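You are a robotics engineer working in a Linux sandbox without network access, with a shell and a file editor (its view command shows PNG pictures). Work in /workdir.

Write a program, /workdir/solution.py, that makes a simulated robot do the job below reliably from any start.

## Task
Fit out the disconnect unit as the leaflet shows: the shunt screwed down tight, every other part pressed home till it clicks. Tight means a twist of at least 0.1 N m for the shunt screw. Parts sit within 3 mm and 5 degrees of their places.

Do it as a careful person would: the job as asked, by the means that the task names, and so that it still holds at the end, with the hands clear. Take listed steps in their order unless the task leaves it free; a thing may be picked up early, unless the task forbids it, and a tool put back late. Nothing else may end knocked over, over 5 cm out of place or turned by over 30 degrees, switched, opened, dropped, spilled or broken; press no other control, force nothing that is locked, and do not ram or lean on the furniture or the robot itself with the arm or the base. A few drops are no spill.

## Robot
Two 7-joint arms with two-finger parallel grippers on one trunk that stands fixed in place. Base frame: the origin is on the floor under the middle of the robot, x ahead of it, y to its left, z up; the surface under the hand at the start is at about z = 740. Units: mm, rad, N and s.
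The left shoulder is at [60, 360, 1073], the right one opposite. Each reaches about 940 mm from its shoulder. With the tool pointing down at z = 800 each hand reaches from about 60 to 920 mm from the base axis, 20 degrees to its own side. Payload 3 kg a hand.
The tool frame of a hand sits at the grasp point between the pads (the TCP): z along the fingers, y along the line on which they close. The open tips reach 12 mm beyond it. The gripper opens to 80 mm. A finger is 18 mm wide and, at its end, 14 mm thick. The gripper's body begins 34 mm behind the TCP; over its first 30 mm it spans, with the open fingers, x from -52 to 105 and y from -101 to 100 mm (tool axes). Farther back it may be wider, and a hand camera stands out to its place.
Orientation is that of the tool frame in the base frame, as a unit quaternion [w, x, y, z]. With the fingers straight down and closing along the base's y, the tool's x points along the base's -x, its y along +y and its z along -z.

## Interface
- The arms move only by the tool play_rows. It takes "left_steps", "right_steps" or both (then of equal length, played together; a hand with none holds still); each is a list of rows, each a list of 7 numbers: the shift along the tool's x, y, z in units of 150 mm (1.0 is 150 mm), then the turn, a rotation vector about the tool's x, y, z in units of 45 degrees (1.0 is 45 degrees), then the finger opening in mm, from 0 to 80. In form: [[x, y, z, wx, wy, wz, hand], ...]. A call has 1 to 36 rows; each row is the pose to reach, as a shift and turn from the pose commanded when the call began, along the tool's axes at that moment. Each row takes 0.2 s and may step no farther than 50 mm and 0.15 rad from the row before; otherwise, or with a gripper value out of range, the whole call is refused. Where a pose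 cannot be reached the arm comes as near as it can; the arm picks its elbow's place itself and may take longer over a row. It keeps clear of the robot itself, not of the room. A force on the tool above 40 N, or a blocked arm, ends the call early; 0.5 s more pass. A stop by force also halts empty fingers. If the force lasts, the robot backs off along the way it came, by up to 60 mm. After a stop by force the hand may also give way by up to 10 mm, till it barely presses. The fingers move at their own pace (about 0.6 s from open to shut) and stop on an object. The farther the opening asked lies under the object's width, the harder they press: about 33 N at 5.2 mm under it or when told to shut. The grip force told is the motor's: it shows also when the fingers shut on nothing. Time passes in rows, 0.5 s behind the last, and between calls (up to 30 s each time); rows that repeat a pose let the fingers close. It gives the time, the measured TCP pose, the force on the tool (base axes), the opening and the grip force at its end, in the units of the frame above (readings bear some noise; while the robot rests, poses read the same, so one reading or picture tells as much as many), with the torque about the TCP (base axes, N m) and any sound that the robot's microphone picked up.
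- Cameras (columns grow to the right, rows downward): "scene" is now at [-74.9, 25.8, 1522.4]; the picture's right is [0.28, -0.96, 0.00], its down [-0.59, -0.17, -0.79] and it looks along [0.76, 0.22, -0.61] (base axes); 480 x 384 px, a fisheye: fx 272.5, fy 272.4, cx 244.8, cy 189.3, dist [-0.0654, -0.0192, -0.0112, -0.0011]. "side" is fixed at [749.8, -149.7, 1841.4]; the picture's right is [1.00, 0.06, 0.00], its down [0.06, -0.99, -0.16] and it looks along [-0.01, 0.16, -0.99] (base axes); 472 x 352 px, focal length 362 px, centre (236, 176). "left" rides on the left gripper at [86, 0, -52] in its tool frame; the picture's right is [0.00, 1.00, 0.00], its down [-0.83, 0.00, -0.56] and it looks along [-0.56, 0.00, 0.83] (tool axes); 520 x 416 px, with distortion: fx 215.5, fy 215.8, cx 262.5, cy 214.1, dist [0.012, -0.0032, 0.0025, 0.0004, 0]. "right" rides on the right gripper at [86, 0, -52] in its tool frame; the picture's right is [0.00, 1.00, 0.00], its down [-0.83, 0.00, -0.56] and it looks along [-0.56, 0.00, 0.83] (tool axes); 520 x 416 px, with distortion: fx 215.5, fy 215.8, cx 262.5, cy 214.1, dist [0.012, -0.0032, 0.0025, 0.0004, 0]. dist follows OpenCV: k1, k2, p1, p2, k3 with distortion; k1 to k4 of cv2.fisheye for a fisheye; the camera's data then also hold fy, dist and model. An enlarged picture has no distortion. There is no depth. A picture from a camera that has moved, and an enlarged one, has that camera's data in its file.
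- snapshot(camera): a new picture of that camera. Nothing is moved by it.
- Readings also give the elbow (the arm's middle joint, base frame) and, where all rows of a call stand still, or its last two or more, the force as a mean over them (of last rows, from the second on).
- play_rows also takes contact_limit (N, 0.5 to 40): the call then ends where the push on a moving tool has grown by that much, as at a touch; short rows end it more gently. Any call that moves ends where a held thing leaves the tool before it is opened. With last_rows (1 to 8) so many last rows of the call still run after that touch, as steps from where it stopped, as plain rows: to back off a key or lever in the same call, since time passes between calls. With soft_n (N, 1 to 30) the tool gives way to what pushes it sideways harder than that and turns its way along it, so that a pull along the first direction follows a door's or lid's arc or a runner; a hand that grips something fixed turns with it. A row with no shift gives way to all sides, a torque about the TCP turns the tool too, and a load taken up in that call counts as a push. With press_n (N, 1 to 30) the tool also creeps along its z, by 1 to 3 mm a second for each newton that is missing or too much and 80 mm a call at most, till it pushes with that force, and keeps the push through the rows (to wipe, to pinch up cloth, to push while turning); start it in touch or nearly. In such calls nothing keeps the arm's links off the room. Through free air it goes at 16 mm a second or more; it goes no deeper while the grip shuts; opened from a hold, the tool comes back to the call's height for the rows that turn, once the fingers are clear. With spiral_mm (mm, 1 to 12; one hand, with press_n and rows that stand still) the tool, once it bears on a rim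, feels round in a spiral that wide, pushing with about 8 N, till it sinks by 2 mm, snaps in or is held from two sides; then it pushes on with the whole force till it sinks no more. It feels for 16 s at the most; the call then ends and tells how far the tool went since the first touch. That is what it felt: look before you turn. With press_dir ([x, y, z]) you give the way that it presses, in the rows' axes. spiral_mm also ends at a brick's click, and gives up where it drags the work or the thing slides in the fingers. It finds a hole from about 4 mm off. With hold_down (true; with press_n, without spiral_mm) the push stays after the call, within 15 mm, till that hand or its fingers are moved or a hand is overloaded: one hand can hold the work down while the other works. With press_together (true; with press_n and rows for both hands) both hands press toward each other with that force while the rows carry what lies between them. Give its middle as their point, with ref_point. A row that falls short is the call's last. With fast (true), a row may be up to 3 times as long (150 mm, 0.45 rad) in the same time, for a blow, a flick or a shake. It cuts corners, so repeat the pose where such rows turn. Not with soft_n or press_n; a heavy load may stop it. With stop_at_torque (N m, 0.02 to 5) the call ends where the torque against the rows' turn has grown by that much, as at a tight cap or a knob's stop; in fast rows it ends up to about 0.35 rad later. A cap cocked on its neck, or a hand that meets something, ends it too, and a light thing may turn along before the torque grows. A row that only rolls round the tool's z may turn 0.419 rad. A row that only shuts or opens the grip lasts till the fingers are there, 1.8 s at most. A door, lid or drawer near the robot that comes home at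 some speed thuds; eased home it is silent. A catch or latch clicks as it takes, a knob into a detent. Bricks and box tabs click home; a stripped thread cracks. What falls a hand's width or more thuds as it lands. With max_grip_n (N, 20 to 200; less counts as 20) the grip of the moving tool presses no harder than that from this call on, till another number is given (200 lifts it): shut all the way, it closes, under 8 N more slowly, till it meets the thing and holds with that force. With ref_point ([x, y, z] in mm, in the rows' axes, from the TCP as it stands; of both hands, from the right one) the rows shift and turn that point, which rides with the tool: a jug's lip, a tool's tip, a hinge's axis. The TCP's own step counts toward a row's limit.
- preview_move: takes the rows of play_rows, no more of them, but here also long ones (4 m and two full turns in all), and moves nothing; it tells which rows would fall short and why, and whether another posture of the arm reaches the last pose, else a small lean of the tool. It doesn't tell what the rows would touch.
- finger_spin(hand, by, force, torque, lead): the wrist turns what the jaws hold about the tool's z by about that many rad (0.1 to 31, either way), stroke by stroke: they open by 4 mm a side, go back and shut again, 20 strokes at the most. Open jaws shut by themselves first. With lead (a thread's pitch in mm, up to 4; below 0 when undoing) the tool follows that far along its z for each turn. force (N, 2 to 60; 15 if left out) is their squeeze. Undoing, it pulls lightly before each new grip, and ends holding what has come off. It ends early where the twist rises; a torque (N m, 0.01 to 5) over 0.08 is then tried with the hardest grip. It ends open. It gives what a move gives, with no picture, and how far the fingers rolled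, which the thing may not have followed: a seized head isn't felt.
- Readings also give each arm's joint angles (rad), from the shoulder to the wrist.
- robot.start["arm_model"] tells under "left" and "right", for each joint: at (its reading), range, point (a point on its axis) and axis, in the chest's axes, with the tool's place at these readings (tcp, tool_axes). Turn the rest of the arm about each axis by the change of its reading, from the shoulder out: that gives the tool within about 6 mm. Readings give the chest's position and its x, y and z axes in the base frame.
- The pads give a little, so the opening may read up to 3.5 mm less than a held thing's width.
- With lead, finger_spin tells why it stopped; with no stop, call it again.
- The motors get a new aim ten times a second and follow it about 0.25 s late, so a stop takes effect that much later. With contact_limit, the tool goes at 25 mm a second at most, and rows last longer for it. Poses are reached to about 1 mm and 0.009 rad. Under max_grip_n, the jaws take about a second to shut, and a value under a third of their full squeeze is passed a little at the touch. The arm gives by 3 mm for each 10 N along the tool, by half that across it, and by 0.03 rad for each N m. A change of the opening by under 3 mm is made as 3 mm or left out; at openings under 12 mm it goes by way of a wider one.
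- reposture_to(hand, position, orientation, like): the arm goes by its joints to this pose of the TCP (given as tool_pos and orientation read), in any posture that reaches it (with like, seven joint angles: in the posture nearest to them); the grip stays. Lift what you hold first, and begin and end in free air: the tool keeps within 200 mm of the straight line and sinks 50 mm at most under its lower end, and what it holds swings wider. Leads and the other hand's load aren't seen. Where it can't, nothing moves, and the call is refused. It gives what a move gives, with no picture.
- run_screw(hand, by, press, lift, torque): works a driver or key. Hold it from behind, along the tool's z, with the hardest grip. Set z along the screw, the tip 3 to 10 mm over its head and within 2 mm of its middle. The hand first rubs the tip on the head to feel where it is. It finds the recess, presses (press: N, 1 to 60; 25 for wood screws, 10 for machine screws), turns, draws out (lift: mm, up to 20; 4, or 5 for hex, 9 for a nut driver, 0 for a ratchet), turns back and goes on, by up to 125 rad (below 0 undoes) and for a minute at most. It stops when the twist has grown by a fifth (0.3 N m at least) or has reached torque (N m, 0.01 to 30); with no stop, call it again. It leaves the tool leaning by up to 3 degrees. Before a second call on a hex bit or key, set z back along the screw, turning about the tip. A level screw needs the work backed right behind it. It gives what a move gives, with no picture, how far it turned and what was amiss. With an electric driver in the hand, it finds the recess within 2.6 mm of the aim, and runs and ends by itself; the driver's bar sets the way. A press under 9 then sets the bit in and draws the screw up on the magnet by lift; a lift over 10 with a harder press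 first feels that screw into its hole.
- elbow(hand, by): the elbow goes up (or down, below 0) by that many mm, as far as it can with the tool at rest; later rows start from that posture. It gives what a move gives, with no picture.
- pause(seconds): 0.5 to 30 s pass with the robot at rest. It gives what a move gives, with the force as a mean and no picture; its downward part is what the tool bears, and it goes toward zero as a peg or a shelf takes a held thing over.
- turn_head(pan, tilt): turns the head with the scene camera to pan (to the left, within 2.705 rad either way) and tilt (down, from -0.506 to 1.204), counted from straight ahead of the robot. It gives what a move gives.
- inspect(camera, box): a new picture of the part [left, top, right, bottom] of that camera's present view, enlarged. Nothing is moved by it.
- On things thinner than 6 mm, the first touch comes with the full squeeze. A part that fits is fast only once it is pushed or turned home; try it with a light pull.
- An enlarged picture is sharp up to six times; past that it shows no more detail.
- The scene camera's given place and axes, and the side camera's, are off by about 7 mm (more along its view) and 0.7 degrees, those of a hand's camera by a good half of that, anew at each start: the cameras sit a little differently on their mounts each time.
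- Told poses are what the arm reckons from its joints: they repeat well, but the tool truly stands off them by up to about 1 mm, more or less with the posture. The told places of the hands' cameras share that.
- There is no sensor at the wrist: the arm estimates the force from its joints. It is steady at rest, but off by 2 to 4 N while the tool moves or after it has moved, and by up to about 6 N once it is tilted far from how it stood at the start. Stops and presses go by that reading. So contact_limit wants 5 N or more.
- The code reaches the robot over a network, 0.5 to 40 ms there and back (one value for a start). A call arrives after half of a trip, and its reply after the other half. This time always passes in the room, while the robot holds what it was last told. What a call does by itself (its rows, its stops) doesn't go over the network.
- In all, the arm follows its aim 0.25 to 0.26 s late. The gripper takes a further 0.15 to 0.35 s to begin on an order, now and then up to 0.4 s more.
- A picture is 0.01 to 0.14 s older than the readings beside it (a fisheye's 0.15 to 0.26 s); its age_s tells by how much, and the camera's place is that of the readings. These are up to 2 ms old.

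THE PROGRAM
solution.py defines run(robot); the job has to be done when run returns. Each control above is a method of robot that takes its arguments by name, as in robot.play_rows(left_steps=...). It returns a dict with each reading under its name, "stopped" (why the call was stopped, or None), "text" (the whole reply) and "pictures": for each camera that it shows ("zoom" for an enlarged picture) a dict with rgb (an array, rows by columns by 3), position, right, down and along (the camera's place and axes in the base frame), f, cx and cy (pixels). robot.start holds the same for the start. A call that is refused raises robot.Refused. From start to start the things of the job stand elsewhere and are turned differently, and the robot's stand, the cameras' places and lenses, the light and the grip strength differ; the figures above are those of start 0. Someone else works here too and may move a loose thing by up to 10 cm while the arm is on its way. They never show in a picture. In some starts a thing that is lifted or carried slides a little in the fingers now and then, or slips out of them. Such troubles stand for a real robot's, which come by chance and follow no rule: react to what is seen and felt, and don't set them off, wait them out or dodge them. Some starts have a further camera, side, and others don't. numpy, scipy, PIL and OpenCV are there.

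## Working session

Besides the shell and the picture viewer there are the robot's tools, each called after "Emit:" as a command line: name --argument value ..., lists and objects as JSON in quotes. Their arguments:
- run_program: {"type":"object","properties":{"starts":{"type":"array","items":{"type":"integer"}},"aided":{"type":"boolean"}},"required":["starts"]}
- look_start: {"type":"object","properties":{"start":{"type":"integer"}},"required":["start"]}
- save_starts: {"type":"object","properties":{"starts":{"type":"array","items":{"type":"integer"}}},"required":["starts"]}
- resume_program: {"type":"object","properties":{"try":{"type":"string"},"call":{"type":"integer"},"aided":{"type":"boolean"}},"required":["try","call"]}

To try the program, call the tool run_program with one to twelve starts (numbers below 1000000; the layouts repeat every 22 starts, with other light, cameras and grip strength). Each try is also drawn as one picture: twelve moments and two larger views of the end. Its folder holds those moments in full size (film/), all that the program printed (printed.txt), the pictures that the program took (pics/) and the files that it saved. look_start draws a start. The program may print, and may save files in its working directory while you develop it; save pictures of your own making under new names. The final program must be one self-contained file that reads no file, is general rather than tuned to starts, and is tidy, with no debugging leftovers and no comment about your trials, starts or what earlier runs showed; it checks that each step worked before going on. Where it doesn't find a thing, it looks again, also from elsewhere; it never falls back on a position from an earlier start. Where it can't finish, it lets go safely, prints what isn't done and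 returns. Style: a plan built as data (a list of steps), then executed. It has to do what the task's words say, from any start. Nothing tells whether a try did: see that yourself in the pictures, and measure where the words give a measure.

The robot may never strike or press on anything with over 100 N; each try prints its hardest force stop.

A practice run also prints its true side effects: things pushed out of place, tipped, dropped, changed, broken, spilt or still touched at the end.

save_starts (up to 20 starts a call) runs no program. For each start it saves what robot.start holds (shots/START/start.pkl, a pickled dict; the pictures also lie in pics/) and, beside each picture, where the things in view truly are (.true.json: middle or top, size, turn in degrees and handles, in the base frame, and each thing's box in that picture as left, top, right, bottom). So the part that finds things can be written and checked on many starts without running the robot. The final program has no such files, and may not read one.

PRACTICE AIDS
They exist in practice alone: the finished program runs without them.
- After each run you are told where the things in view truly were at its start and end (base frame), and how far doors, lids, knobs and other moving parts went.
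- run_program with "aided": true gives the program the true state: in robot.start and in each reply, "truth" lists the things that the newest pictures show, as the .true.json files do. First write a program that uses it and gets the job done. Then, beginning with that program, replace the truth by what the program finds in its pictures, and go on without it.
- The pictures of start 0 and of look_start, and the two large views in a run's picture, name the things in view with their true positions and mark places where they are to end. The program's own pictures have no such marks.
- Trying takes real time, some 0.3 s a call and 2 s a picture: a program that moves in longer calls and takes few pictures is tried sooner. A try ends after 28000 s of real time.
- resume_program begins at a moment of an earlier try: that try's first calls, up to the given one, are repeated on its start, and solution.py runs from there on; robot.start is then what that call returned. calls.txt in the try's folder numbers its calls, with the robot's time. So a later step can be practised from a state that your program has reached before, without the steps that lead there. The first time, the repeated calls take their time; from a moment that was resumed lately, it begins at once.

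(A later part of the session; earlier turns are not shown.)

Emit:
run_program --starts '[100,101,102,103,104,105,106,107]'

```text
start 100: the program ran to its end; ended at 130 s after 68 calls; force stops 0; side effects: none; picture: runs/025_start100/film.png
truly, at the start (base frame, mm): copper shunt middle [897.0, -273.0, 750.0], turned -70.0 degrees; shunt screw middle [638.0, -287.0, 762.0], turned -77.0 degrees; shunt screw middle [645.0, -316.0, 762.0], turned -77.0 degrees; cartridge fuse middle [625.0, -226.0, 771.0], turned -77.0 degrees; precharge resistor middle [631.0, 78.0, 761.0], turned -101.0 degrees; precharge relay middle [667.0, 260.0, 765.0], turned -101.0 degrees; heater relay middle [657.0, 211.0, 765.0], turned -101.0 degrees; large blade fuse middle [648.0, 164.0, 763.0], turned -101.0 degrees; large blade fuse middle [641.0, 131.0, 763.0], turned -101.0 degrees; clear cover middle [796.0, 235.0, 776.0], turned -79.0 degrees; service plug middle [655.0, -361.0, 771.0], turned -77.0 degrees; relay holder middle [648.0, 164.0, 749.0], turned -101.0 degrees; fuse holder middle [638.0, -287.0, 755.0], turned -77.0 degrees; electric cross screwdriver middle [854.0, -410.0, 899.0], turned -114.0 degrees
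truly, at the end (base frame, mm): copper shunt middle [911.0, -323.0, 750.0], turned -71.0 degrees; shunt screw middle [638.0, -287.0, 762.0], turned -77.0 degrees; shunt screw middle [645.0, -316.0, 762.0], turned -77.0 degrees; cartridge fuse middle [625.0, -226.0, 771.0], turned -77.0 degrees; precharge resistor middle [631.0, 78.0, 761.0], turned -101.0 degrees; precharge relay middle [667.0, 260.0, 765.0], turned -101.0 degrees; heater relay middle [657.0, 211.0, 765.0], turned -101.0 degrees; large blade fuse middle [648.0, 164.0, 763.0], turned -101.0 degrees; large blade fuse middle [641.0, 131.0, 763.0], turned -101.0 degrees; clear cover middle [796.0, 235.0, 776.0], turned -79.0 degrees; service plug middle [655.0, -361.0, 771.0], turned -77.0 degrees; fuse holder middle [638.0, -287.0, 755.0], turned -77.0 degrees
truly, parts that move: way bar (green end pushed in: it drives in; red: o slides from -5 (shut) to 5 (open) mm: 5 at the start, 5 to 5 on the way, 5 at the end; electric cross screwdriver shaft turns from 0 (shut) to 360 (open) degrees: -0 at the start, -0 to -0 on the way, -0 at the end
lay the shunt in its nest: no hand can get at the shunt
lay the shunt in its nest: no hand can get at the shunt
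lay the shunt in its nest: no hand can get at the shunt
lay the shunt in its nest: no hand can get at the shunt
Not done: lay the shunt in its nest; stand the first screw in the shunt; stand the second screw in the shunt; tighten the first screw; tighten the second screw; put the driver back; press the resistor home; press the cartridge fuse home; press the white relay home; press the orange relay home; press the blue fuse home; press the red fuse home; press the cover home; press the service plug home

start 101: the program ran to its end; ended at 580 s after 383 calls; force stops 1, the hardest at 40 N; side effects: none; picture: runs/025_start101/film.png
truly, at the start (base frame, mm): copper shunt middle [873.0, -255.0, 750.0], turned -100.0 degrees; shunt screw middle [659.0, -272.0, 762.0], turned -87.0 degrees; shunt screw middle [660.0, -302.0, 762.0], turned -87.0 degrees; cartridge fuse middle [657.0, -210.0, 771.0], turned -87.0 degrees; precharge resistor middle [691.0, 177.0, 761.0], turned -58.0 degrees; precharge relay middle [592.0, 334.0, 765.0], turned -58.0 degrees; heater relay middle [619.0, 292.0, 765.0], turned -58.0 degrees; large blade fuse middle [644.0, 251.0, 763.0], turned -58.0 degrees; large blade fuse middle [662.0, 223.0, 763.0], turned -58.0 degrees; clear cover middle [864.0, 301.0, 776.0], turned -87.0 degrees; service plug middle [662.0, -348.0, 771.0], turned -87.0 degrees; relay holder middle [644.0, 251.0, 749.0], turned -58.0 degrees; fuse holder middle [659.0, -272.0, 755.0], turned -87.0 degrees; electric cross screwdriver middle [880.0, -416.0, 899.0], turned -60.0 degrees; way bar (green end pushed in: it drives in; red: o middle [876.0, -418.0, 848.0], slid to 5.0 (shut -5.0, open 5.0)
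truly, at the end (base frame, mm): copper shunt middle [733.0, -55.0, 797.0], turned -90.0 degrees; shunt screw middle [733.0, -81.0, 791.0], turned -160.0 degrees; cartridge fuse middle [770.0, -60.0, 793.0], turned -90.0 degrees; precharge resistor middle [806.0, -75.0, 790.0], turned -90.0 degrees; precharge relay middle [800.0, 38.0, 796.0], turned -90.0 degrees; heater relay middle [800.0, -8.0, 796.0], turned -90.0 degrees; large blade fuse middle [742.0, 42.0, 793.0], turned -90.0 degrees; large blade fuse middle [742.0, 12.0, 793.0], turned -90.0 degrees; clear cover middle [770.0, -50.0, 806.0], turned -90.0 degrees; service plug middle [769.0, -134.0, 826.0], turned -90.0 degrees; fuse holder middle [659.0, -272.0, 755.0], turned -87.0 degrees; relay holder middle [645.0, 251.0, 749.0], turned -58.0 degrees
truly, parts that move: way bar (green end pushed in: it drives in; red: o slides from -5 (shut) to 5 (open) mm: 5 at the start, 5 to 5 on the way, 5 at the end; electric cross screwdriver shaft turns from 0 (shut) to 360 (open) degrees: -0 at the start, -3809.4 to -0 on the way, -3809.4 at the end
The unit is fitted out.

start 102: the program crashed; ended at 0 s after 2 calls; force stops 0; side effects: none; picture: runs/025_start102/film.png
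truly, at the start (base frame, mm): copper shunt middle [858.0, -259.0, 750.0], turned -65.0 degrees; shunt screw middle [628.0, -330.0, 762.0], turned -69.0 degrees; shunt screw middle [639.0, -358.0, 762.0], turned -69.0 degrees; cartridge fuse middle [606.0, -273.0, 771.0], turned -69.0 degrees; precharge resistor middle [635.0, 178.0, 761.0], turned -85.0 degrees; precharge relay middle [618.0, 364.0, 765.0], turned -85.0 degrees; heater relay middle [622.0, 314.0, 765.0], turned -85.0 degrees; large blade fuse middle [627.0, 266.0, 763.0], turned -85.0 degrees; large blade fuse middle [630.0, 232.0, 763.0], turned -85.0 degrees; clear cover middle [870.0, 265.0, 776.0], turned -102.0 degrees; service plug middle [656.0, -401.0, 771.0], turned -69.0 degrees; fuse holder middle [628.0, -330.0, 755.0], turned -69.0 degrees; relay holder middle [627.0, 266.0, 749.0], turned -85.0 degrees
truly, at the end (base frame, mm): copper shunt middle [858.0, -259.0, 750.0], turned -65.0 degrees; shunt screw middle [628.0, -330.0, 762.0], turned -69.0 degrees; shunt screw middle [639.0, -358.0, 762.0], turned -69.0 degrees; cartridge fuse middle [606.0, -273.0, 771.0], turned -69.0 degrees; precharge resistor middle [635.0, 178.0, 761.0], turned -85.0 degrees; precharge relay middle [618.0, 364.0, 765.0], turned -85.0 degrees; heater relay middle [622.0, 314.0, 765.0], turned -85.0 degrees; large blade fuse middle [627.0, 266.0, 763.0], turned -85.0 degrees; large blade fuse middle [630.0, 232.0, 763.0], turned -85.0 degrees; clear cover middle [870.0, 265.0, 776.0], turned -102.0 degrees; service plug middle [656.0, -401.0, 771.0], turned -69.0 degrees; fuse holder middle [628.0, -330.0, 755.0], turned -69.0 degrees; relay holder middle [627.0, 266.0, 749.0], turned -85.0 degrees
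look over the right side: 80.2 is not a number from 0 to 80
Traceback (most recent call last):
  File "solution.py", line 1242, in carry_out
    step.action(bench, *step.arguments)
    ~~~~~~~~~~~^^^^^^^^^^^^^^^^^^^^^^^^
  File "solution.py", line 1183, in survey
    arm = bench.use(side)
  File "solution.py", line 745, in use
    self.park(self.arms["left" if side == "right" else "right"])
    ~~~~~~~~~^^^^^^^^^^^^^^^^^^^^^^^^^^^^^^^^^^^^^^^^^^^^^^^^^^^
  File "solution.py", line 741, in park
    self.travel(arm, goal)
    ~~~~~~~~~~~^^^^^^^^^^^
  File "solution.py", line 735, in travel
    return arm.move(*route[1:], goal)
           ~~~~~~~~^^^^^^^^^^^^^^^^^^
  File "solution.py", line 595, in move
    if not self.play(poses[1:]):
           ~~~~~~~~~^^^^^^^^^^^
  File "solution.py", line 582, in play
    self.read(self.robot.play_rows(**{self.side + "_steps": rows}, **options))
              ~~~~~~~~~~~~~~~~~~~~^^^^^^^^^^^^^^^^^^^^^^^^^^^^^^^^^^^^^^^^^^^
  File "solution.py", line 1282, in g
    r=f(**kw); s.n+=1; s.t=r.get('time_s',s.t); s.last=r
Refused: 80.2 is not a number from 0 to 80

During handling of the above exception, another exception occurred:

Traceback (most recent call last):
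  File "solution.py", line 1255, in run
    if not carry_out(bench, step):
           ~~~~~~~~~^^^^^^^^^^^^^
  File "solution.py", line 1247, in carry_out
    back_off(bench)
    ~~~~~~~~^^^^^^^
  File "solution.py", line 1220, in back_off
    arm.play([arm.aim] * 3)
    ~~~~~~~~^^^^^^^^^^^^^^^
  File "solution.py", line 582, in play
    self.read(self.robot.play_rows(**{self.side + "_steps": rows}, **options))
              ~~~~~~~~~~~~~~~~~~~~^^^^^^^^^^^^^^^^^^^^^^^^^^^^^^^^^^^^^^^^^^^
  File "solution.py", line 1282, in g
    r=f(**kw); s.n+=1; s.t=r.get('time_s',s.t); s.last=r
Refused: 80.2 is not a number from 0 to 80

start 103: the program crashed; ended at 0 s after 2 calls; force stops 0; side effects: none; picture: runs/025_start103/film.png
truly, at the start (base frame, mm): copper shunt middle [846.0, -297.0, 750.0], turned -69.0 degrees; cartridge fuse middle [752.0, -296.0, 771.0], turned -81.0 degrees; precharge resistor middle [751.0, 148.0, 761.0], turned -95.0 degrees; precharge relay middle [769.0, 333.0, 765.0], turned -95.0 degrees; heater relay middle [764.0, 284.0, 765.0], turned -95.0 degrees; large blade fuse middle [760.0, 236.0, 763.0], turned -95.0 degrees; large blade fuse middle [756.0, 202.0, 763.0], turned -95.0 degrees; clear cover middle [946.0, 269.0, 776.0], turned -57.0 degrees; service plug middle [774.0, -432.0, 771.0], turned -81.0 degrees; relay holder middle [760.0, 236.0, 749.0], turned -95.0 degrees
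truly, at the end (base frame, mm): copper shunt middle [846.0, -297.0, 750.0], turned -69.0 degrees; cartridge fuse middle [752.0, -296.0, 771.0], turned -81.0 degrees; precharge resistor middle [751.0, 148.0, 761.0], turned -95.0 degrees; precharge relay middle [769.0, 333.0, 765.0], turned -95.0 degrees; heater relay middle [764.0, 284.0, 765.0], turned -95.0 degrees; large blade fuse middle [760.0, 236.0, 763.0], turned -95.0 degrees; large blade fuse middle [756.0, 202.0, 763.0], turned -95.0 degrees; clear cover middle [946.0, 269.0, 776.0], turned -57.0 degrees; service plug middle [774.0, -432.0, 771.0], turned -81.0 degrees; relay holder middle [760.0, 236.0, 749.0], turned -95.0 degrees
look over the right side: 80.1 is not a number from 0 to 80
Traceback (most recent call last):
  File "solution.py", line 1242, in carry_out
    step.action(bench, *step.arguments)
    ~~~~~~~~~~~^^^^^^^^^^^^^^^^^^^^^^^^
  File "solution.py", line 1183, in survey
    arm = bench.use(side)
  File "solution.py", line 745, in use
    self.park(self.arms["left" if side == "right" else "right"])
    ~~~~~~~~~^^^^^^^^^^^^^^^^^^^^^^^^^^^^^^^^^^^^^^^^^^^^^^^^^^^
  File "solution.py", line 741, in park
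    self.travel(arm, goal)
    ~~~~~~~~~~~^^^^^^^^^^^
  File "solution.py", line 735, in travel
    return arm.move(*route[1:], goal)
           ~~~~~~~~^^^^^^^^^^^^^^^^^^
  File "solution.py", line 595, in move
    if not self.play(poses[1:]):
           ~~~~~~~~~^^^^^^^^^^^
  File "solution.py", line 582, in play
    self.read(self.robot.play_rows(**{self.side + "_steps": rows}, **options))
              ~~~~~~~~~~~~~~~~~~~~^^^^^^^^^^^^^^^^^^^^^^^^^^^^^^^^^^^^^^^^^^^
  File "solution.py", line 1282, in g
    r=f(**kw); s.n+=1; s.t=r.get('time_s',s.t); s.last=r
Refused: 80.1 is not a number from 0 to 80

During handling of the above exception, another exception occurred:

Traceback (most recent call last):
  File "solution.py", line 1255, in run
    if not carry_out(bench, step):
           ~~~~~~~~~^^^^^^^^^^^^^
  File "solution.py", line 1247, in carry_out
    back_off(bench)
    ~~~~~~~~^^^^^^^
  File "solution.py", line 1220, in back_off
    arm.play([arm.aim] * 3)
    ~~~~~~~~^^^^^^^^^^^^^^^
  File "solution.py", line 582, in play
    self.read(self.robot.play_rows(**{self.side + "_steps": rows}, **options))
              ~~~~~~~~~~~~~~~~~~~~^^^^^^^^^^^^^^^^^^^^^^^^^^^^^^^^^^^^^^^^^^^
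  File "solution.py", line 1282, in g
    r=f(**kw); s.n+=1; s.t=r.get('time_s',s.t); s.last=r
Refused: 80.1 is not a number from 0 to 80

start 104: the program ran to its end; ended at 561 s after 370 calls; force stops 1, the hardest at 40 N; side effects: none; picture: runs/025_start104/film.png
truly, at the start (base frame, mm): copper shunt middle [798.0, -258.0, 750.0], turned -89.0 degrees; shunt screw middle [650.0, -227.0, 762.0], turned -57.0 degrees; shunt screw middle [666.0, -252.0, 762.0], turned -57.0 degrees; cartridge fuse middle [617.0, -174.0, 771.0], turned -57.0 degrees; precharge resistor middle [646.0, 47.0, 761.0], turned -110.0 degrees; precharge relay middle [709.0, 222.0, 765.0], turned -110.0 degrees; heater relay middle [692.0, 175.0, 765.0], turned -110.0 degrees; large blade fuse middle [676.0, 130.0, 763.0], turned -110.0 degrees; large blade fuse middle [664.0, 98.0, 763.0], turned -110.0 degrees; clear cover middle [892.0, 269.0, 776.0], turned -80.0 degrees; service plug middle [691.0, -290.0, 771.0], turned -57.0 degrees; fuse holder middle [650.0, -227.0, 755.0], turned -57.0 degrees; relay holder middle [676.0, 130.0, 749.0], turned -110.0 degrees; electric cross screwdriver middle [868.0, -404.0, 899.0], turned -110.0 degrees; way bar (green end pushed in: it drives in; red: o middle [863.0, -402.0, 848.0], slid to 5.0 (shut -5.0, open 5.0)
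truly, at the end (base frame, mm): copper shunt middle [733.0, -56.0, 797.0], turned -90.0 degrees; shunt screw middle [733.0, -29.0, 791.0], turned 136.0 degrees; shunt screw middle [733.0, -81.0, 791.0], turned -159.0 degrees; cartridge fuse middle [770.0, -60.0, 793.0], turned -90.0 degrees; precharge resistor middle [807.0, -76.0, 790.0], turned 90.0 degrees; precharge relay middle [800.0, 38.0, 796.0], turned -90.0 degrees; heater relay middle [800.0, -8.0, 796.0], turned -90.0 degrees; large blade fuse middle [742.0, 42.0, 793.0], turned -90.0 degrees; large blade fuse middle [742.0, 12.0, 793.0], turned -90.0 degrees; clear cover middle [770.0, -50.0, 806.0], turned -90.0 degrees; service plug middle [769.0, -134.0, 826.0], turned 90.0 degrees; fuse holder middle [651.0, -226.0, 755.0], turned -57.0 degrees
truly, parts that move: way bar (green end pushed in: it drives in; red: o slides from -5 (shut) to 5 (open) mm: 5 at the start, 5 to 5 on the way, 5 at the end; electric cross screwdriver shaft turns from 0 (shut) to 360 (open) degrees: -0 at the start, -3861.6 to -0 on the way, -3861.6 at the end
The unit is fitted out.

start 105: the program ran to its end; ended at 121 s after 75 calls; force stops 0; side effects: none; picture: runs/025_start105/film.png
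truly, at the start (base frame, mm): copper shunt middle [895.0, -136.0, 750.0], turned -105.0 degrees; shunt screw middle [660.0, -351.0, 762.0], turned -117.0 degrees; shunt screw middle [647.0, -378.0, 762.0], turned -117.0 degrees; cartridge fuse middle [689.0, -296.0, 771.0], turned -117.0 degrees; precharge resistor middle [682.0, 179.0, 761.0], turned -79.0 degrees; precharge relay middle [647.0, 362.0, 765.0], turned -79.0 degrees; heater relay middle [656.0, 313.0, 765.0], turned -79.0 degrees; large blade fuse middle [665.0, 266.0, 763.0], turned -79.0 degrees; large blade fuse middle [672.0, 232.0, 763.0], turned -79.0 degrees; clear cover middle [836.0, 276.0, 776.0], turned -84.0 degrees; service plug middle [626.0, -419.0, 771.0], turned -117.0 degrees; fuse holder middle [660.0, -351.0, 755.0], turned -117.0 degrees; relay holder middle [665.0, 266.0, 749.0], turned -79.0 degrees; electric cross screwdriver middle [898.0, -388.0, 899.0], turned -104.0 degrees; way bar (green end pushed in: it drives in; red: o middle [894.0, -387.0, 848.0], slid to 5.0 (shut -5.0, open 5.0); electric cross screwdriver shaft middle [899.0, -388.0, 795.0], turned to -0.0 degrees (shut 0.0, open 360.0)
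truly, at the end (base frame, mm): copper shunt middle [895.0, -136.0, 750.0], turned -105.0 degrees; shunt screw middle [660.0, -351.0, 762.0], turned -117.0 degrees; shunt screw middle [647.0, -378.0, 762.0], turned -117.0 degrees; cartridge fuse middle [689.0, -296.0, 771.0], turned -117.0 degrees; precharge resistor middle [682.0, 179.0, 761.0], turned -79.0 degrees; precharge relay middle [647.0, 362.0, 765.0], turned -79.0 degrees; heater relay middle [656.0, 313.0, 765.0], turned -79.0 degrees; large blade fuse middle [665.0, 266.0, 763.0], turned -79.0 degrees; large blade fuse middle [672.0, 232.0, 763.0], turned -79.0 degrees; clear cover middle [836.0, 276.0, 776.0], turned -84.0 degrees; service plug middle [626.0, -419.0, 771.0], turned -117.0 degrees; fuse holder middle [660.0, -351.0, 755.0], turned -117.0 degrees; relay holder middle [665.0, 266.0, 749.0], turned -79.0 degrees
truly, parts that move: way bar (green end pushed in: it drives in; red: o slides from -5 (shut) to 5 (open) mm: 5 at the start, 5 to 5 on the way, 5 at the end; electric cross screwdriver shaft turns from 0 (shut) to 360 (open) degrees: -0 at the start, -0 to -0 on the way, -0 at the end
lay the shunt in its nest: no hand can get at the shunt
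lay the shunt in its nest: no hand can get at the shunt
lay the shunt in its nest: no hand can get at the shunt
lay the shunt in its nest: no hand can get at the shunt
Not done: lay the shunt in its nest; stand the first screw in the shunt; stand the second screw in the shunt; tighten the first screw; tighten the second screw; put the driver back; press the resistor home; press the cartridge fuse home; press the white relay home; press the orange relay home; press the blue fuse home; press the red fuse home; press the cover home; press the service plug home

start 106: the program ran to its end; ended at 534 s after 666 calls; force stops 0; side effects: none; picture: runs/025_start106/film.png
truly, at the start (base frame, mm): copper shunt middle [885.0, -200.0, 750.0], turned -106.0 degrees; shunt screw middle [644.0, -312.0, 762.0], turned -94.0 degrees; shunt screw middle [642.0, -342.0, 762.0], turned -94.0 degrees; cartridge fuse middle [650.0, -250.0, 771.0], turned -94.0 degrees; precharge resistor middle [652.0, 79.0, 761.0], turned -107.0 degrees; precharge relay middle [707.0, 257.0, 765.0], turned -107.0 degrees; heater relay middle [692.0, 209.0, 765.0], turned -107.0 degrees; large blade fuse middle [678.0, 163.0, 763.0], turned -107.0 degrees; large blade fuse middle [668.0, 131.0, 763.0], turned -107.0 degrees; clear cover middle [853.0, 294.0, 776.0], turned -87.0 degrees; service plug middle [639.0, -387.0, 771.0], turned -94.0 degrees; relay holder middle [678.0, 163.0, 749.0], turned -107.0 degrees; fuse holder middle [644.0, -312.0, 755.0], turned -94.0 degrees
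truly, at the end (base frame, mm): copper shunt middle [733.0, -55.0, 798.0], turned -91.0 degrees; shunt screw middle [733.0, -81.0, 796.0], turned -103.0 degrees; shunt screw middle [750.0, -272.0, 744.0], turned -96.0 degrees; cartridge fuse middle [651.0, -250.0, 771.0], turned -94.0 degrees; precharge resistor middle [652.0, 79.0, 761.0], turned -107.0 degrees; precharge relay middle [707.0, 257.0, 765.0], turned -107.0 degrees; heater relay middle [692.0, 209.0, 765.0], turned -107.0 degrees; large blade fuse middle [678.0, 163.0, 763.0], turned -107.0 degrees; large blade fuse middle [668.0, 131.0, 763.0], turned -107.0 degrees; clear cover middle [853.0, 294.0, 776.0], turned -87.0 degrees; service plug middle [640.0, -387.0, 771.0], turned -94.0 degrees; fuse holder middle [645.0, -311.0, 755.0], turned -94.0 degrees
truly, parts that move: way bar (green end pushed in: it drives in; red: o slides from -5 (shut) to 5 (open) mm: 5 at the start, 5 to 5 on the way, 5 at the end; electric cross screwdriver shaft turns from 0 (shut) to 360 (open) degrees: -0 at the start, -0 to -0 on the way, -0 at the end
stand the first screw in the shunt: the right arm was stopped: stopped in row 3 (right hand): the held thing left the tool; the commanded pose is now the measured one
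stand the first screw in the shunt: the screw 1 does not sink into its place
stand the second screw in the shunt: the screw 2 is not to be found
stand the second screw in the shunt: the screw 2 is not to be found
stand the second screw in the shunt: the screw 2 is not to be found
stand the second screw in the shunt: the screw 2 is not to be found
Not done: stand the second screw in the shunt; tighten the first screw; tighten the second screw; put the driver back; press the resistor home; press the cartridge fuse home; press the white relay home; press the orange relay home; press the blue fuse home; press the red fuse home; press the cover home; press the service plug home

start 107: the program ran to its end; ended at 573 s after 401 calls; force stops 0; side effects: none; picture: runs/025_start107/film.png
truly, at the start (base frame, mm): copper shunt middle [776.0, -255.0, 750.0], turned -93.0 degrees; shunt screw middle [635.0, -204.0, 762.0], turned -85.0 degrees; shunt screw middle [638.0, -233.0, 762.0], turned -85.0 degrees; cartridge fuse middle [631.0, -142.0, 771.0], turned -85.0 degrees; precharge resistor middle [658.0, 128.0, 761.0], turned -109.0 degrees; precharge relay middle [719.0, 304.0, 765.0], turned -109.0 degrees; heater relay middle [702.0, 256.0, 765.0], turned -109.0 degrees; large blade fuse middle [687.0, 211.0, 763.0], turned -109.0 degrees; large blade fuse middle [676.0, 179.0, 763.0], turned -109.0 degrees; clear cover middle [887.0, 295.0, 776.0], turned -121.0 degrees; service plug middle [642.0, -279.0, 771.0], turned -85.0 degrees; fuse holder middle [635.0, -204.0, 755.0], turned -85.0 degrees; relay holder middle [687.0, 211.0, 749.0], turned -109.0 degrees; electric cross screwdriver middle [853.0, -372.0, 899.0], turned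 -95.0 degrees; way bar (green end pushed in: it drives in; red: o middle [848.0, -371.0, 848.0], slid to 5.0 (shut -5.0, open 5.0)
truly, at the end (base frame, mm): copper shunt middle [733.0, -56.0, 797.0], turned 90.0 degrees; shunt screw middle [733.0, -29.0, 791.0], turned -42.0 degrees; shunt screw middle [733.0, -81.0, 791.0], turned -173.0 degrees; cartridge fuse middle [770.0, -60.0, 793.0], turned -90.0 degrees; precharge resistor middle [807.0, -75.0, 790.0], turned -90.0 degrees; precharge relay middle [800.0, 38.0, 796.0], turned -90.0 degrees; heater relay middle [800.0, -8.0, 796.0], turned -90.0 degrees; large blade fuse middle [742.0, 42.0, 793.0], turned -90.0 degrees; large blade fuse middle [742.0, 12.0, 793.0], turned -90.0 degrees; clear cover middle [770.0, -50.0, 806.0], turned -90.0 degrees; service plug middle [769.0, -134.0, 826.0], turned -90.0 degrees
truly, parts that move: way bar (green end pushed in: it drives in; red: o slides from -5 (shut) to 5 (open) mm: 5 at the start, 5 to 5 on the way, 5 at the end; electric cross screwdriver shaft turns from 0 (shut) to 360 (open) degrees: -0 at the start, -3843.2 to -0 on the way, -3843.2 at the end
The unit is fitted out.
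```

```bash
cd /workdir && ls && wc -l src/*.py && cat build.sh && cat src/0_head.py src/1_things.py
```

```text
__pycache__
build.sh
dev
pics
runs
shots
solution.py
src
start0
view
   73 src/0_head.py
  174 src/1_things.py
  246 src/2_vision.py
  162 src/3_arm.py
  239 src/4_bench.py
  191 src/5_steps.py
   93 src/6_driver.py
   84 src/7_plan.py
 1262 total
#!/bin/bash
cd /workdir; cat src/[0-9]*.py > solution.py
for f in "$@"; do cat dev/$f.py >> solution.py; done
python3 -m py_compile solution.py && wc -l solution.py
"""Fits out the disconnect unit as its leaflet shows.

Things are found by fitting their outlines to the hand cameras' pictures. The job is the list PLAN at the end.
Units: mm, degrees, N. A pose is a 4 x 4 matrix.
"""
import functools
import itertools
import re
from collections import namedtuple
from dataclasses import dataclass

import cv2
import numpy as np
from numpy.linalg import inv, norm
from scipy.optimize import least_squares
from scipy.spatial.transform import Rotation


class Trouble(Exception):
    """A step cannot be finished."""


# ---------------------------------------------------------------- poses

def shift(x=0.0, y=0.0, z=0.0):
    pose = np.eye(4)
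    pose[:3, 3] = x, y, z
    return pose


def turn(x=0.0, y=0.0, z=0.0):
    """The turn by this rotation vector."""
    pose = np.eye(4)
    pose[:3, :3] = cv2.Rodrigues(np.radians([x, y, z], dtype=float))[0]
    return pose


def offset(six):
    return shift(*six[:3]) @ turn(*six[3:6])


def difference(a, b):
    """The shift and turn that lead from pose a to pose b, in the axes of a."""
    step = inv(a) @ b
    return np.r_[step[:3, 3], Rotation.from_matrix(step[:3, :3]).as_rotvec(degrees=True)]


def carry(pose, points):
    return np.asarray(points, float) @ pose[:3, :3].T + pose[:3, 3]


def raised(pose, by):
    return shift(z=by) @ pose


def distance(a, b):
    return norm(a[:3, 3] - b[:3, 3])


def heading(pose):
    """How far the pose's y axis is turned about the vertical."""
    return np.degrees(np.arctan2(-pose[0, 1], pose[1, 1]))


def wrap(angle, middle=0.0):
    return (angle - middle + 180) % 360 - 180 + middle


def pointing(yaw, tilt):
    """Fingers down, turned by yaw, then tilted about their closing line so that the camera rises."""
    return turn(z=yaw) @ turn(y=180 + tilt)


# ---------------------------------------------------------------- what the things look like

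# How a colour differs from its surroundings, in red, green and blue. Metal may differ in any way.
TINTS = {"dark": (-1, -1, -1), "white": (1, 1, 1), "orange": (1, -0.2, -0.8), "red": (1, -1, 0), "blue": (-1, 0, 1),
         "yellow": (0.5, 0.5, -1), "copper": (1, -0.8, -0.2), "brown": (1, -1, -0.3), "window": (-1, 0.2, 0.8),
         "metal": (0, 0, 0)}
# The least and greatest hue (degrees) and saturation that a colour may show.
HUES = {"orange": (8, 44, 0.5, 1), "red": (-25, 12, 0.45, 1), "blue": (195, 245, 0.4, 1),
        "yellow": (28, 68, 0.35, 1), "copper": (2, 42, 0.3, 1), "brown": (2, 50, 0.25, 1),
        "white": (-60, 300, 0, 0.25)}

# A convex piece of a thing. One with no colour only hides other pieces and is in the hand's way.
Solid = namedtuple("Solid", "colour corners round", defaults=[False])


def ring(width, depth, radius):
    if not radius:
        return np.array([[width, depth], [-width, depth], [-width, -depth], [width, -depth]]) / 2
    angles = (np.arange(4)[:, None] + np.linspace(0, 1, 5)).ravel() * np.pi / 2
    signs = np.repeat([[1, 1], [-1, 1], [-1, -1], [1, -1]], 5, axis=0)
    return signs * (np.array([width, depth]) / 2 - 0.999 * radius) + 0.999 * radius * np.c_[np.cos(angles), np.sin(angles)]


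def block(colour, x, y, width, depth, low, high, radius=0.0, bevel=0.0):
    """An upright block; radius rounds its upright edges, bevel those of its top."""
    layers = [(low, 0.0), (high - bevel, 0.0), (high - 0.29 * bevel, 0.29 * bevel), (high, bevel)]
    rings = [(ring(width - 2 * less, depth - 2 * less, radius - less) + (x, y), z) for z, less in dict.fromkeys(layers)]
    return Solid(colour, np.vstack([np.c_[points, np.full(len(points), z)] for points, z in rings]))


def mark(colour, x, y, width, depth, z, radius=0.0):
    return block(colour, x, y, width, depth, z, z, radius)


def roll(colour, start, end, diameter, bevel=0.0):
    """A cylinder along x; bevel rounds the rim at its end."""
    corners = block(colour, 0, 0, diameter, diameter, 0, abs(end - start), diameter / 2, bevel).corners[:, [2, 0, 1]]
    return Solid(colour, corners * [np.sign(end - start), 1, 1] + [start, 0, 0], True)


def relay_socket(colour, x, y):
    slots = [(0, 8, 6.7, 1.7), (0, -8, 1.7, 6.7), (8, 0, 1.7, 6.7), (-8, 0, 1.7, 6.7)]
    return [block(colour, x, y, 31.2, 31.2, 36, 48, 2.5)] + [mark("dark", x + a, y + b, w, d, 48) for a, b, w, d in slots]


def blade_socket(colour, x, y):
    return [block(colour, x, y, 13.3, 34.2, 36, 47, 2)] + [mark("dark", x, y + b, 1.7, 8.5, 47) for b in (-7.3, 7.3)]


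def relay(colour):
    return [block(colour, 0, 0, 27.6, 27.6, 2.8, 24.6, 1.8, 1.4), mark("dark", 0, -10.5, 15.8, 2.9, 24.6),
            block("dark", 0, 0, 28, 28, 0, 2.8, 1)]


def blade_fuse(colour):
    return [block(colour, 0, 0, 9.2, 29.4, 16.2, 18.6, 0.7), block(colour, 0, 0, 8.4, 27, 0, 16.2, 1),
            mark("white", 0, 10.2, 1.4, 3.6, 18.6), mark("white", 0, -10.2, 1.4, 3.6, 18.6)]


# Where the jaws may take a thing: the hand's yaw, the width between the jaws, and the middle of the pads.
Grip = namedtuple("Grip", "yaw width point")


def grips(height, along_x=None, along_y=None, x=0.0):
    """The grips that close along a thing's x and y, given its widths there; the narrower one comes first."""
    both = [Grip(yaw, width, (x, 0, height)) for yaw, width in ((90, along_x), (0, along_y)) if width]
    return tuple(sorted(both, key=lambda grip: grip.width))


@dataclass
class Kind:
    """A kind of thing. Its frame has z up, with the origin under its middle, on the face that it rests on."""
    solids: list
    colour: str             # a colour that it shows ...
    spot: tuple             # ... at this point
    rest: float = 0.0       # height of the origin over the bench, where it is laid out
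    symmetry: int = 180     # the least turn about z after which it looks the same
    foot: float = 0.0       # how far its pins reach under the origin
    sunk: float = 14.0      # how far it has to rise to come clear of what it is laid out on
    skirt: float = 0.0      # how far it comes down round what it covers
    grips: tuple = ()       # the better ones first
    side: str = "right"     # the hand that takes it
    rolls: tuple = (0,)     # turns about its x after which it looks the same
    rests: tuple = ()       # its poses on the unit at which it can be put aside
    shiny: bool = False     # whether it mirrors what is around it
    clear: bool = False     # whether it can be seen through
    stand: tuple = ()       # the solids of what it is laid out on


TRAY = (block(None, 0, 0, 70, 56, -18, 0),)
KINDS = {
    "unit": Kind(
        relay_socket("orange", -88, 30) + relay_socket("white", -42, 30)
        + blade_socket("red", -92, -28) + blade_socket("blue", -62, -28)
        + [mark("white", 25, 37, 56, 17, 45.4, 2), block(None, 25, 37, 56, 17, 36, 45.3)]
        + [mark("dark", 25 + a, 37, 3.2, 3.2, 45.4, 1.6) for a in (-17, 17)]
        + [block("white", 5, -37, 80.2, 26.2, 36, 51.3, 2), block("orange", 84, 0, 32.1, 54.1, 36, 75.3, 3),
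           block("white", 10, 0, 62, 21.8, 36, 40.6, 1), block(None, 0, 0, 226, 116, 6, 36),
           block(None, 0, 0, 276, 140, 0, 6), block(None, 0, 0, 268, 24, 6, 32)]
        + [block(None, 10 + a, 0, 16, 22, 40.6, 57) for a in (-23, 23)],
        "blue", (-62, -28, 47), symmetry=360),
    "shunt": Kind(
        [block("copper", 0, 0, 71.9, 17.9, 0, 6.6, 0.5), block("dark", 0, 0, 18, 17.6, 6.6, 18.4)]
        + [block("copper", a, 0, 4, 17.9, 6.6, 18.6, 0.3) for a in (-11, 11)],
        "copper", (18, 0, 6.6), grips=grips(17, along_x=26) + grips(15, along_y=18)
        + tuple(Grip(yaw, 32, (0, 0, 18)) for yaw in (55, 125, 40, 140, 70, 110, 25, 155))),
    "screw": Kind(
        [block("yellow", 0, 0, 10.8, 10.8, 0, 4, 5.4, 1.3), block("yellow", 0, 0, 5.8, 5.8, -11.6, 0, 2.9)],
        "yellow", (0, 0, 4), rest=26, symmetry=1, foot=12, grips=grips(4.5, along_y=11), shiny=True,
        stand=(block(None, 0, 0, 60, 60, -26, -8),)),
    "cartridge fuse": Kind(
        [roll("dark", -3.7, 3.7, 13.5)] + [roll("white", 3.7 * way, 14.9 * way, 13.4) for way in (1, -1)]
        + [roll("metal", 14.9 * way, 25.5 * way, 14, 1.1) for way in (1, -1)],
        "white", (9, 0, 7), rest=31, foot=7, grips=grips(3, along_y=14), rolls=(0, -8, 8, -16, 16),
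        stand=(block(None, 0, 0, 80, 56, -31, -13), block(None, -18, 0, 7, 26, -13, -1), block(None, 18, 0, 7, 26, -13, -1))),
    "resistor": Kind(
        [block("yellow", 0, 0, 50, 14.4, 0.3, 14.3, 1, 1)],
        "yellow", (0, 0, 14), rest=18, foot=8, grips=grips(11, along_x=50) + grips(11, along_y=14), side="left",
        rests=(shift(-63, -28, 46.7),), stand=TRAY),
    "white relay": Kind(relay("white"), "white", (10, 0, 24.6), rest=18, symmetry=360, foot=11,
                        grips=grips(16, 28, 28), side="left", stand=TRAY),
    "orange relay": Kind(relay("orange"), "orange", (10, 0, 24.6), rest=18, symmetry=360, foot=11,
                         grips=grips(16, 28, 28), side="left", stand=TRAY),
    "blue fuse": Kind(blade_fuse("blue"), "blue", (0, 0, 18.6), rest=18, foot=10,
                      grips=grips(13, 9, 29), side="left", stand=TRAY),
    "red fuse": Kind(blade_fuse("red"), "red", (0, 0, 18.6), rest=18, foot=10,
                     grips=grips(13, 9, 29), side="left", stand=TRAY),
    "cover": Kind(
        [block("dark", -4.3, 0, 55.2, 13.6, 48.6, 70, 3, 3), mark("orange", 84, 0, 40.6, 62.6, 48.5, 2),
         mark("window", 84, 0, 25.4, 47.4, 48.3, 1), mark("yellow", -70.4, -48, 60.2, 12.2, 48.8),
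         block(None, 0, 0, 230, 120, 0, 48)],
        "yellow", (-70, -48, 49), symmetry=360, grips=grips(62, 56, 14, x=-4.3)
        + tuple(Grip(yaw, 57, (-4.3, 0, 62)) for yaw in (78, 102, 66, 114)), side="left", skirt=46, clear=True),
    "service plug": Kind(
        [block("orange", 0, 0, 34, 56, 0, 10.7, 4, 1.3), block("orange", 0, 0, 13, 46.2, 10.7, 30.2, 3, 3)],
        "orange", (0, 0, 30), rest=26.8, foot=23, sunk=25, grips=grips(23, 13, 46),
        stand=(block(None, 0, 0, 60, 56, -27, -9),)),
    "driver": Kind(
        [block("orange", 0, 0, 42, 42, 116.9, 219.5, 6.7, 6), mark("dark", 0, 0, 9.9, 2.2, 219.5),
         mark("dark", 0, 0, 2.2, 9.9, 219.5), block(None, 0, 0, 32, 32, 88, 116.7), block(None, 0, 0, 6.4, 6.4, 0, 88)],
        "orange", (0, 0, 219), rest=6, symmetry=90, sunk=66, grips=grips(203, along_y=42)),
    "block": Kind(
        [block("brown", 0, 0, 105, 70, 0, 70), mark("dark", 0, 0, 9, 9, 70, 4.5)], "brown", (25, 0, 70)),
}


def kind_of(name):
    return KINDS[name.rstrip(" 12")]


def hand_boxes(opening):
    """Five steps of each finger, then the body, its knob, the wrist and the camera, as opposite corners in the tool frame."""
    finger = np.array([[[-9, 0, -6], [9, 14.4, 10.5]], [[-9, 8, -10], [9, 16.4, -6]], [[-9.5, 10, -15], [9.5, 19, -10]],
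                       [[-10, 12, -21], [10, 22.5, -15]], [[-11, 14, -34], [11, 29, -21]]])
    finger[:, :, 1] += opening / 2
    return np.vstack([finger, np.sort(finger * [1, -1, 1], axis=1),
                      [[[-26, -102, -48], [26, 102, -34]], [[-32, -102, -100], [32, 102, -48]],
                       [[-52, -15, -68], [-26, 15, -34]], [[-60, -60, -270], [60, 60, -100]],
                       [[26, -16, -80], [105, 16, -34]]]])


def finger_solids(opening):
    """The pads and their backings, as the hand's camera sees them."""
    pad = block("dark", 0, 4.55, 18, 8.9, -5.15, 9.3).corners
    backing = block("white", 9, 11.55, 0, 5, -6.1, 9.45).corners
    return [Solid(colour, (corners + [0, opening / 2, 0]) * [1, sign, 1])
            for sign in (1, -1) for colour, corners in (("dark", pad), ("white", backing))]


def boxes_of(solids, axes=np.eye(3)):
    """How far each solid reaches along the axes, either way."""
    return np.array([[along.min(0), along.max(0)] for along in (solid.corners @ axes.T for solid in solids)])
```

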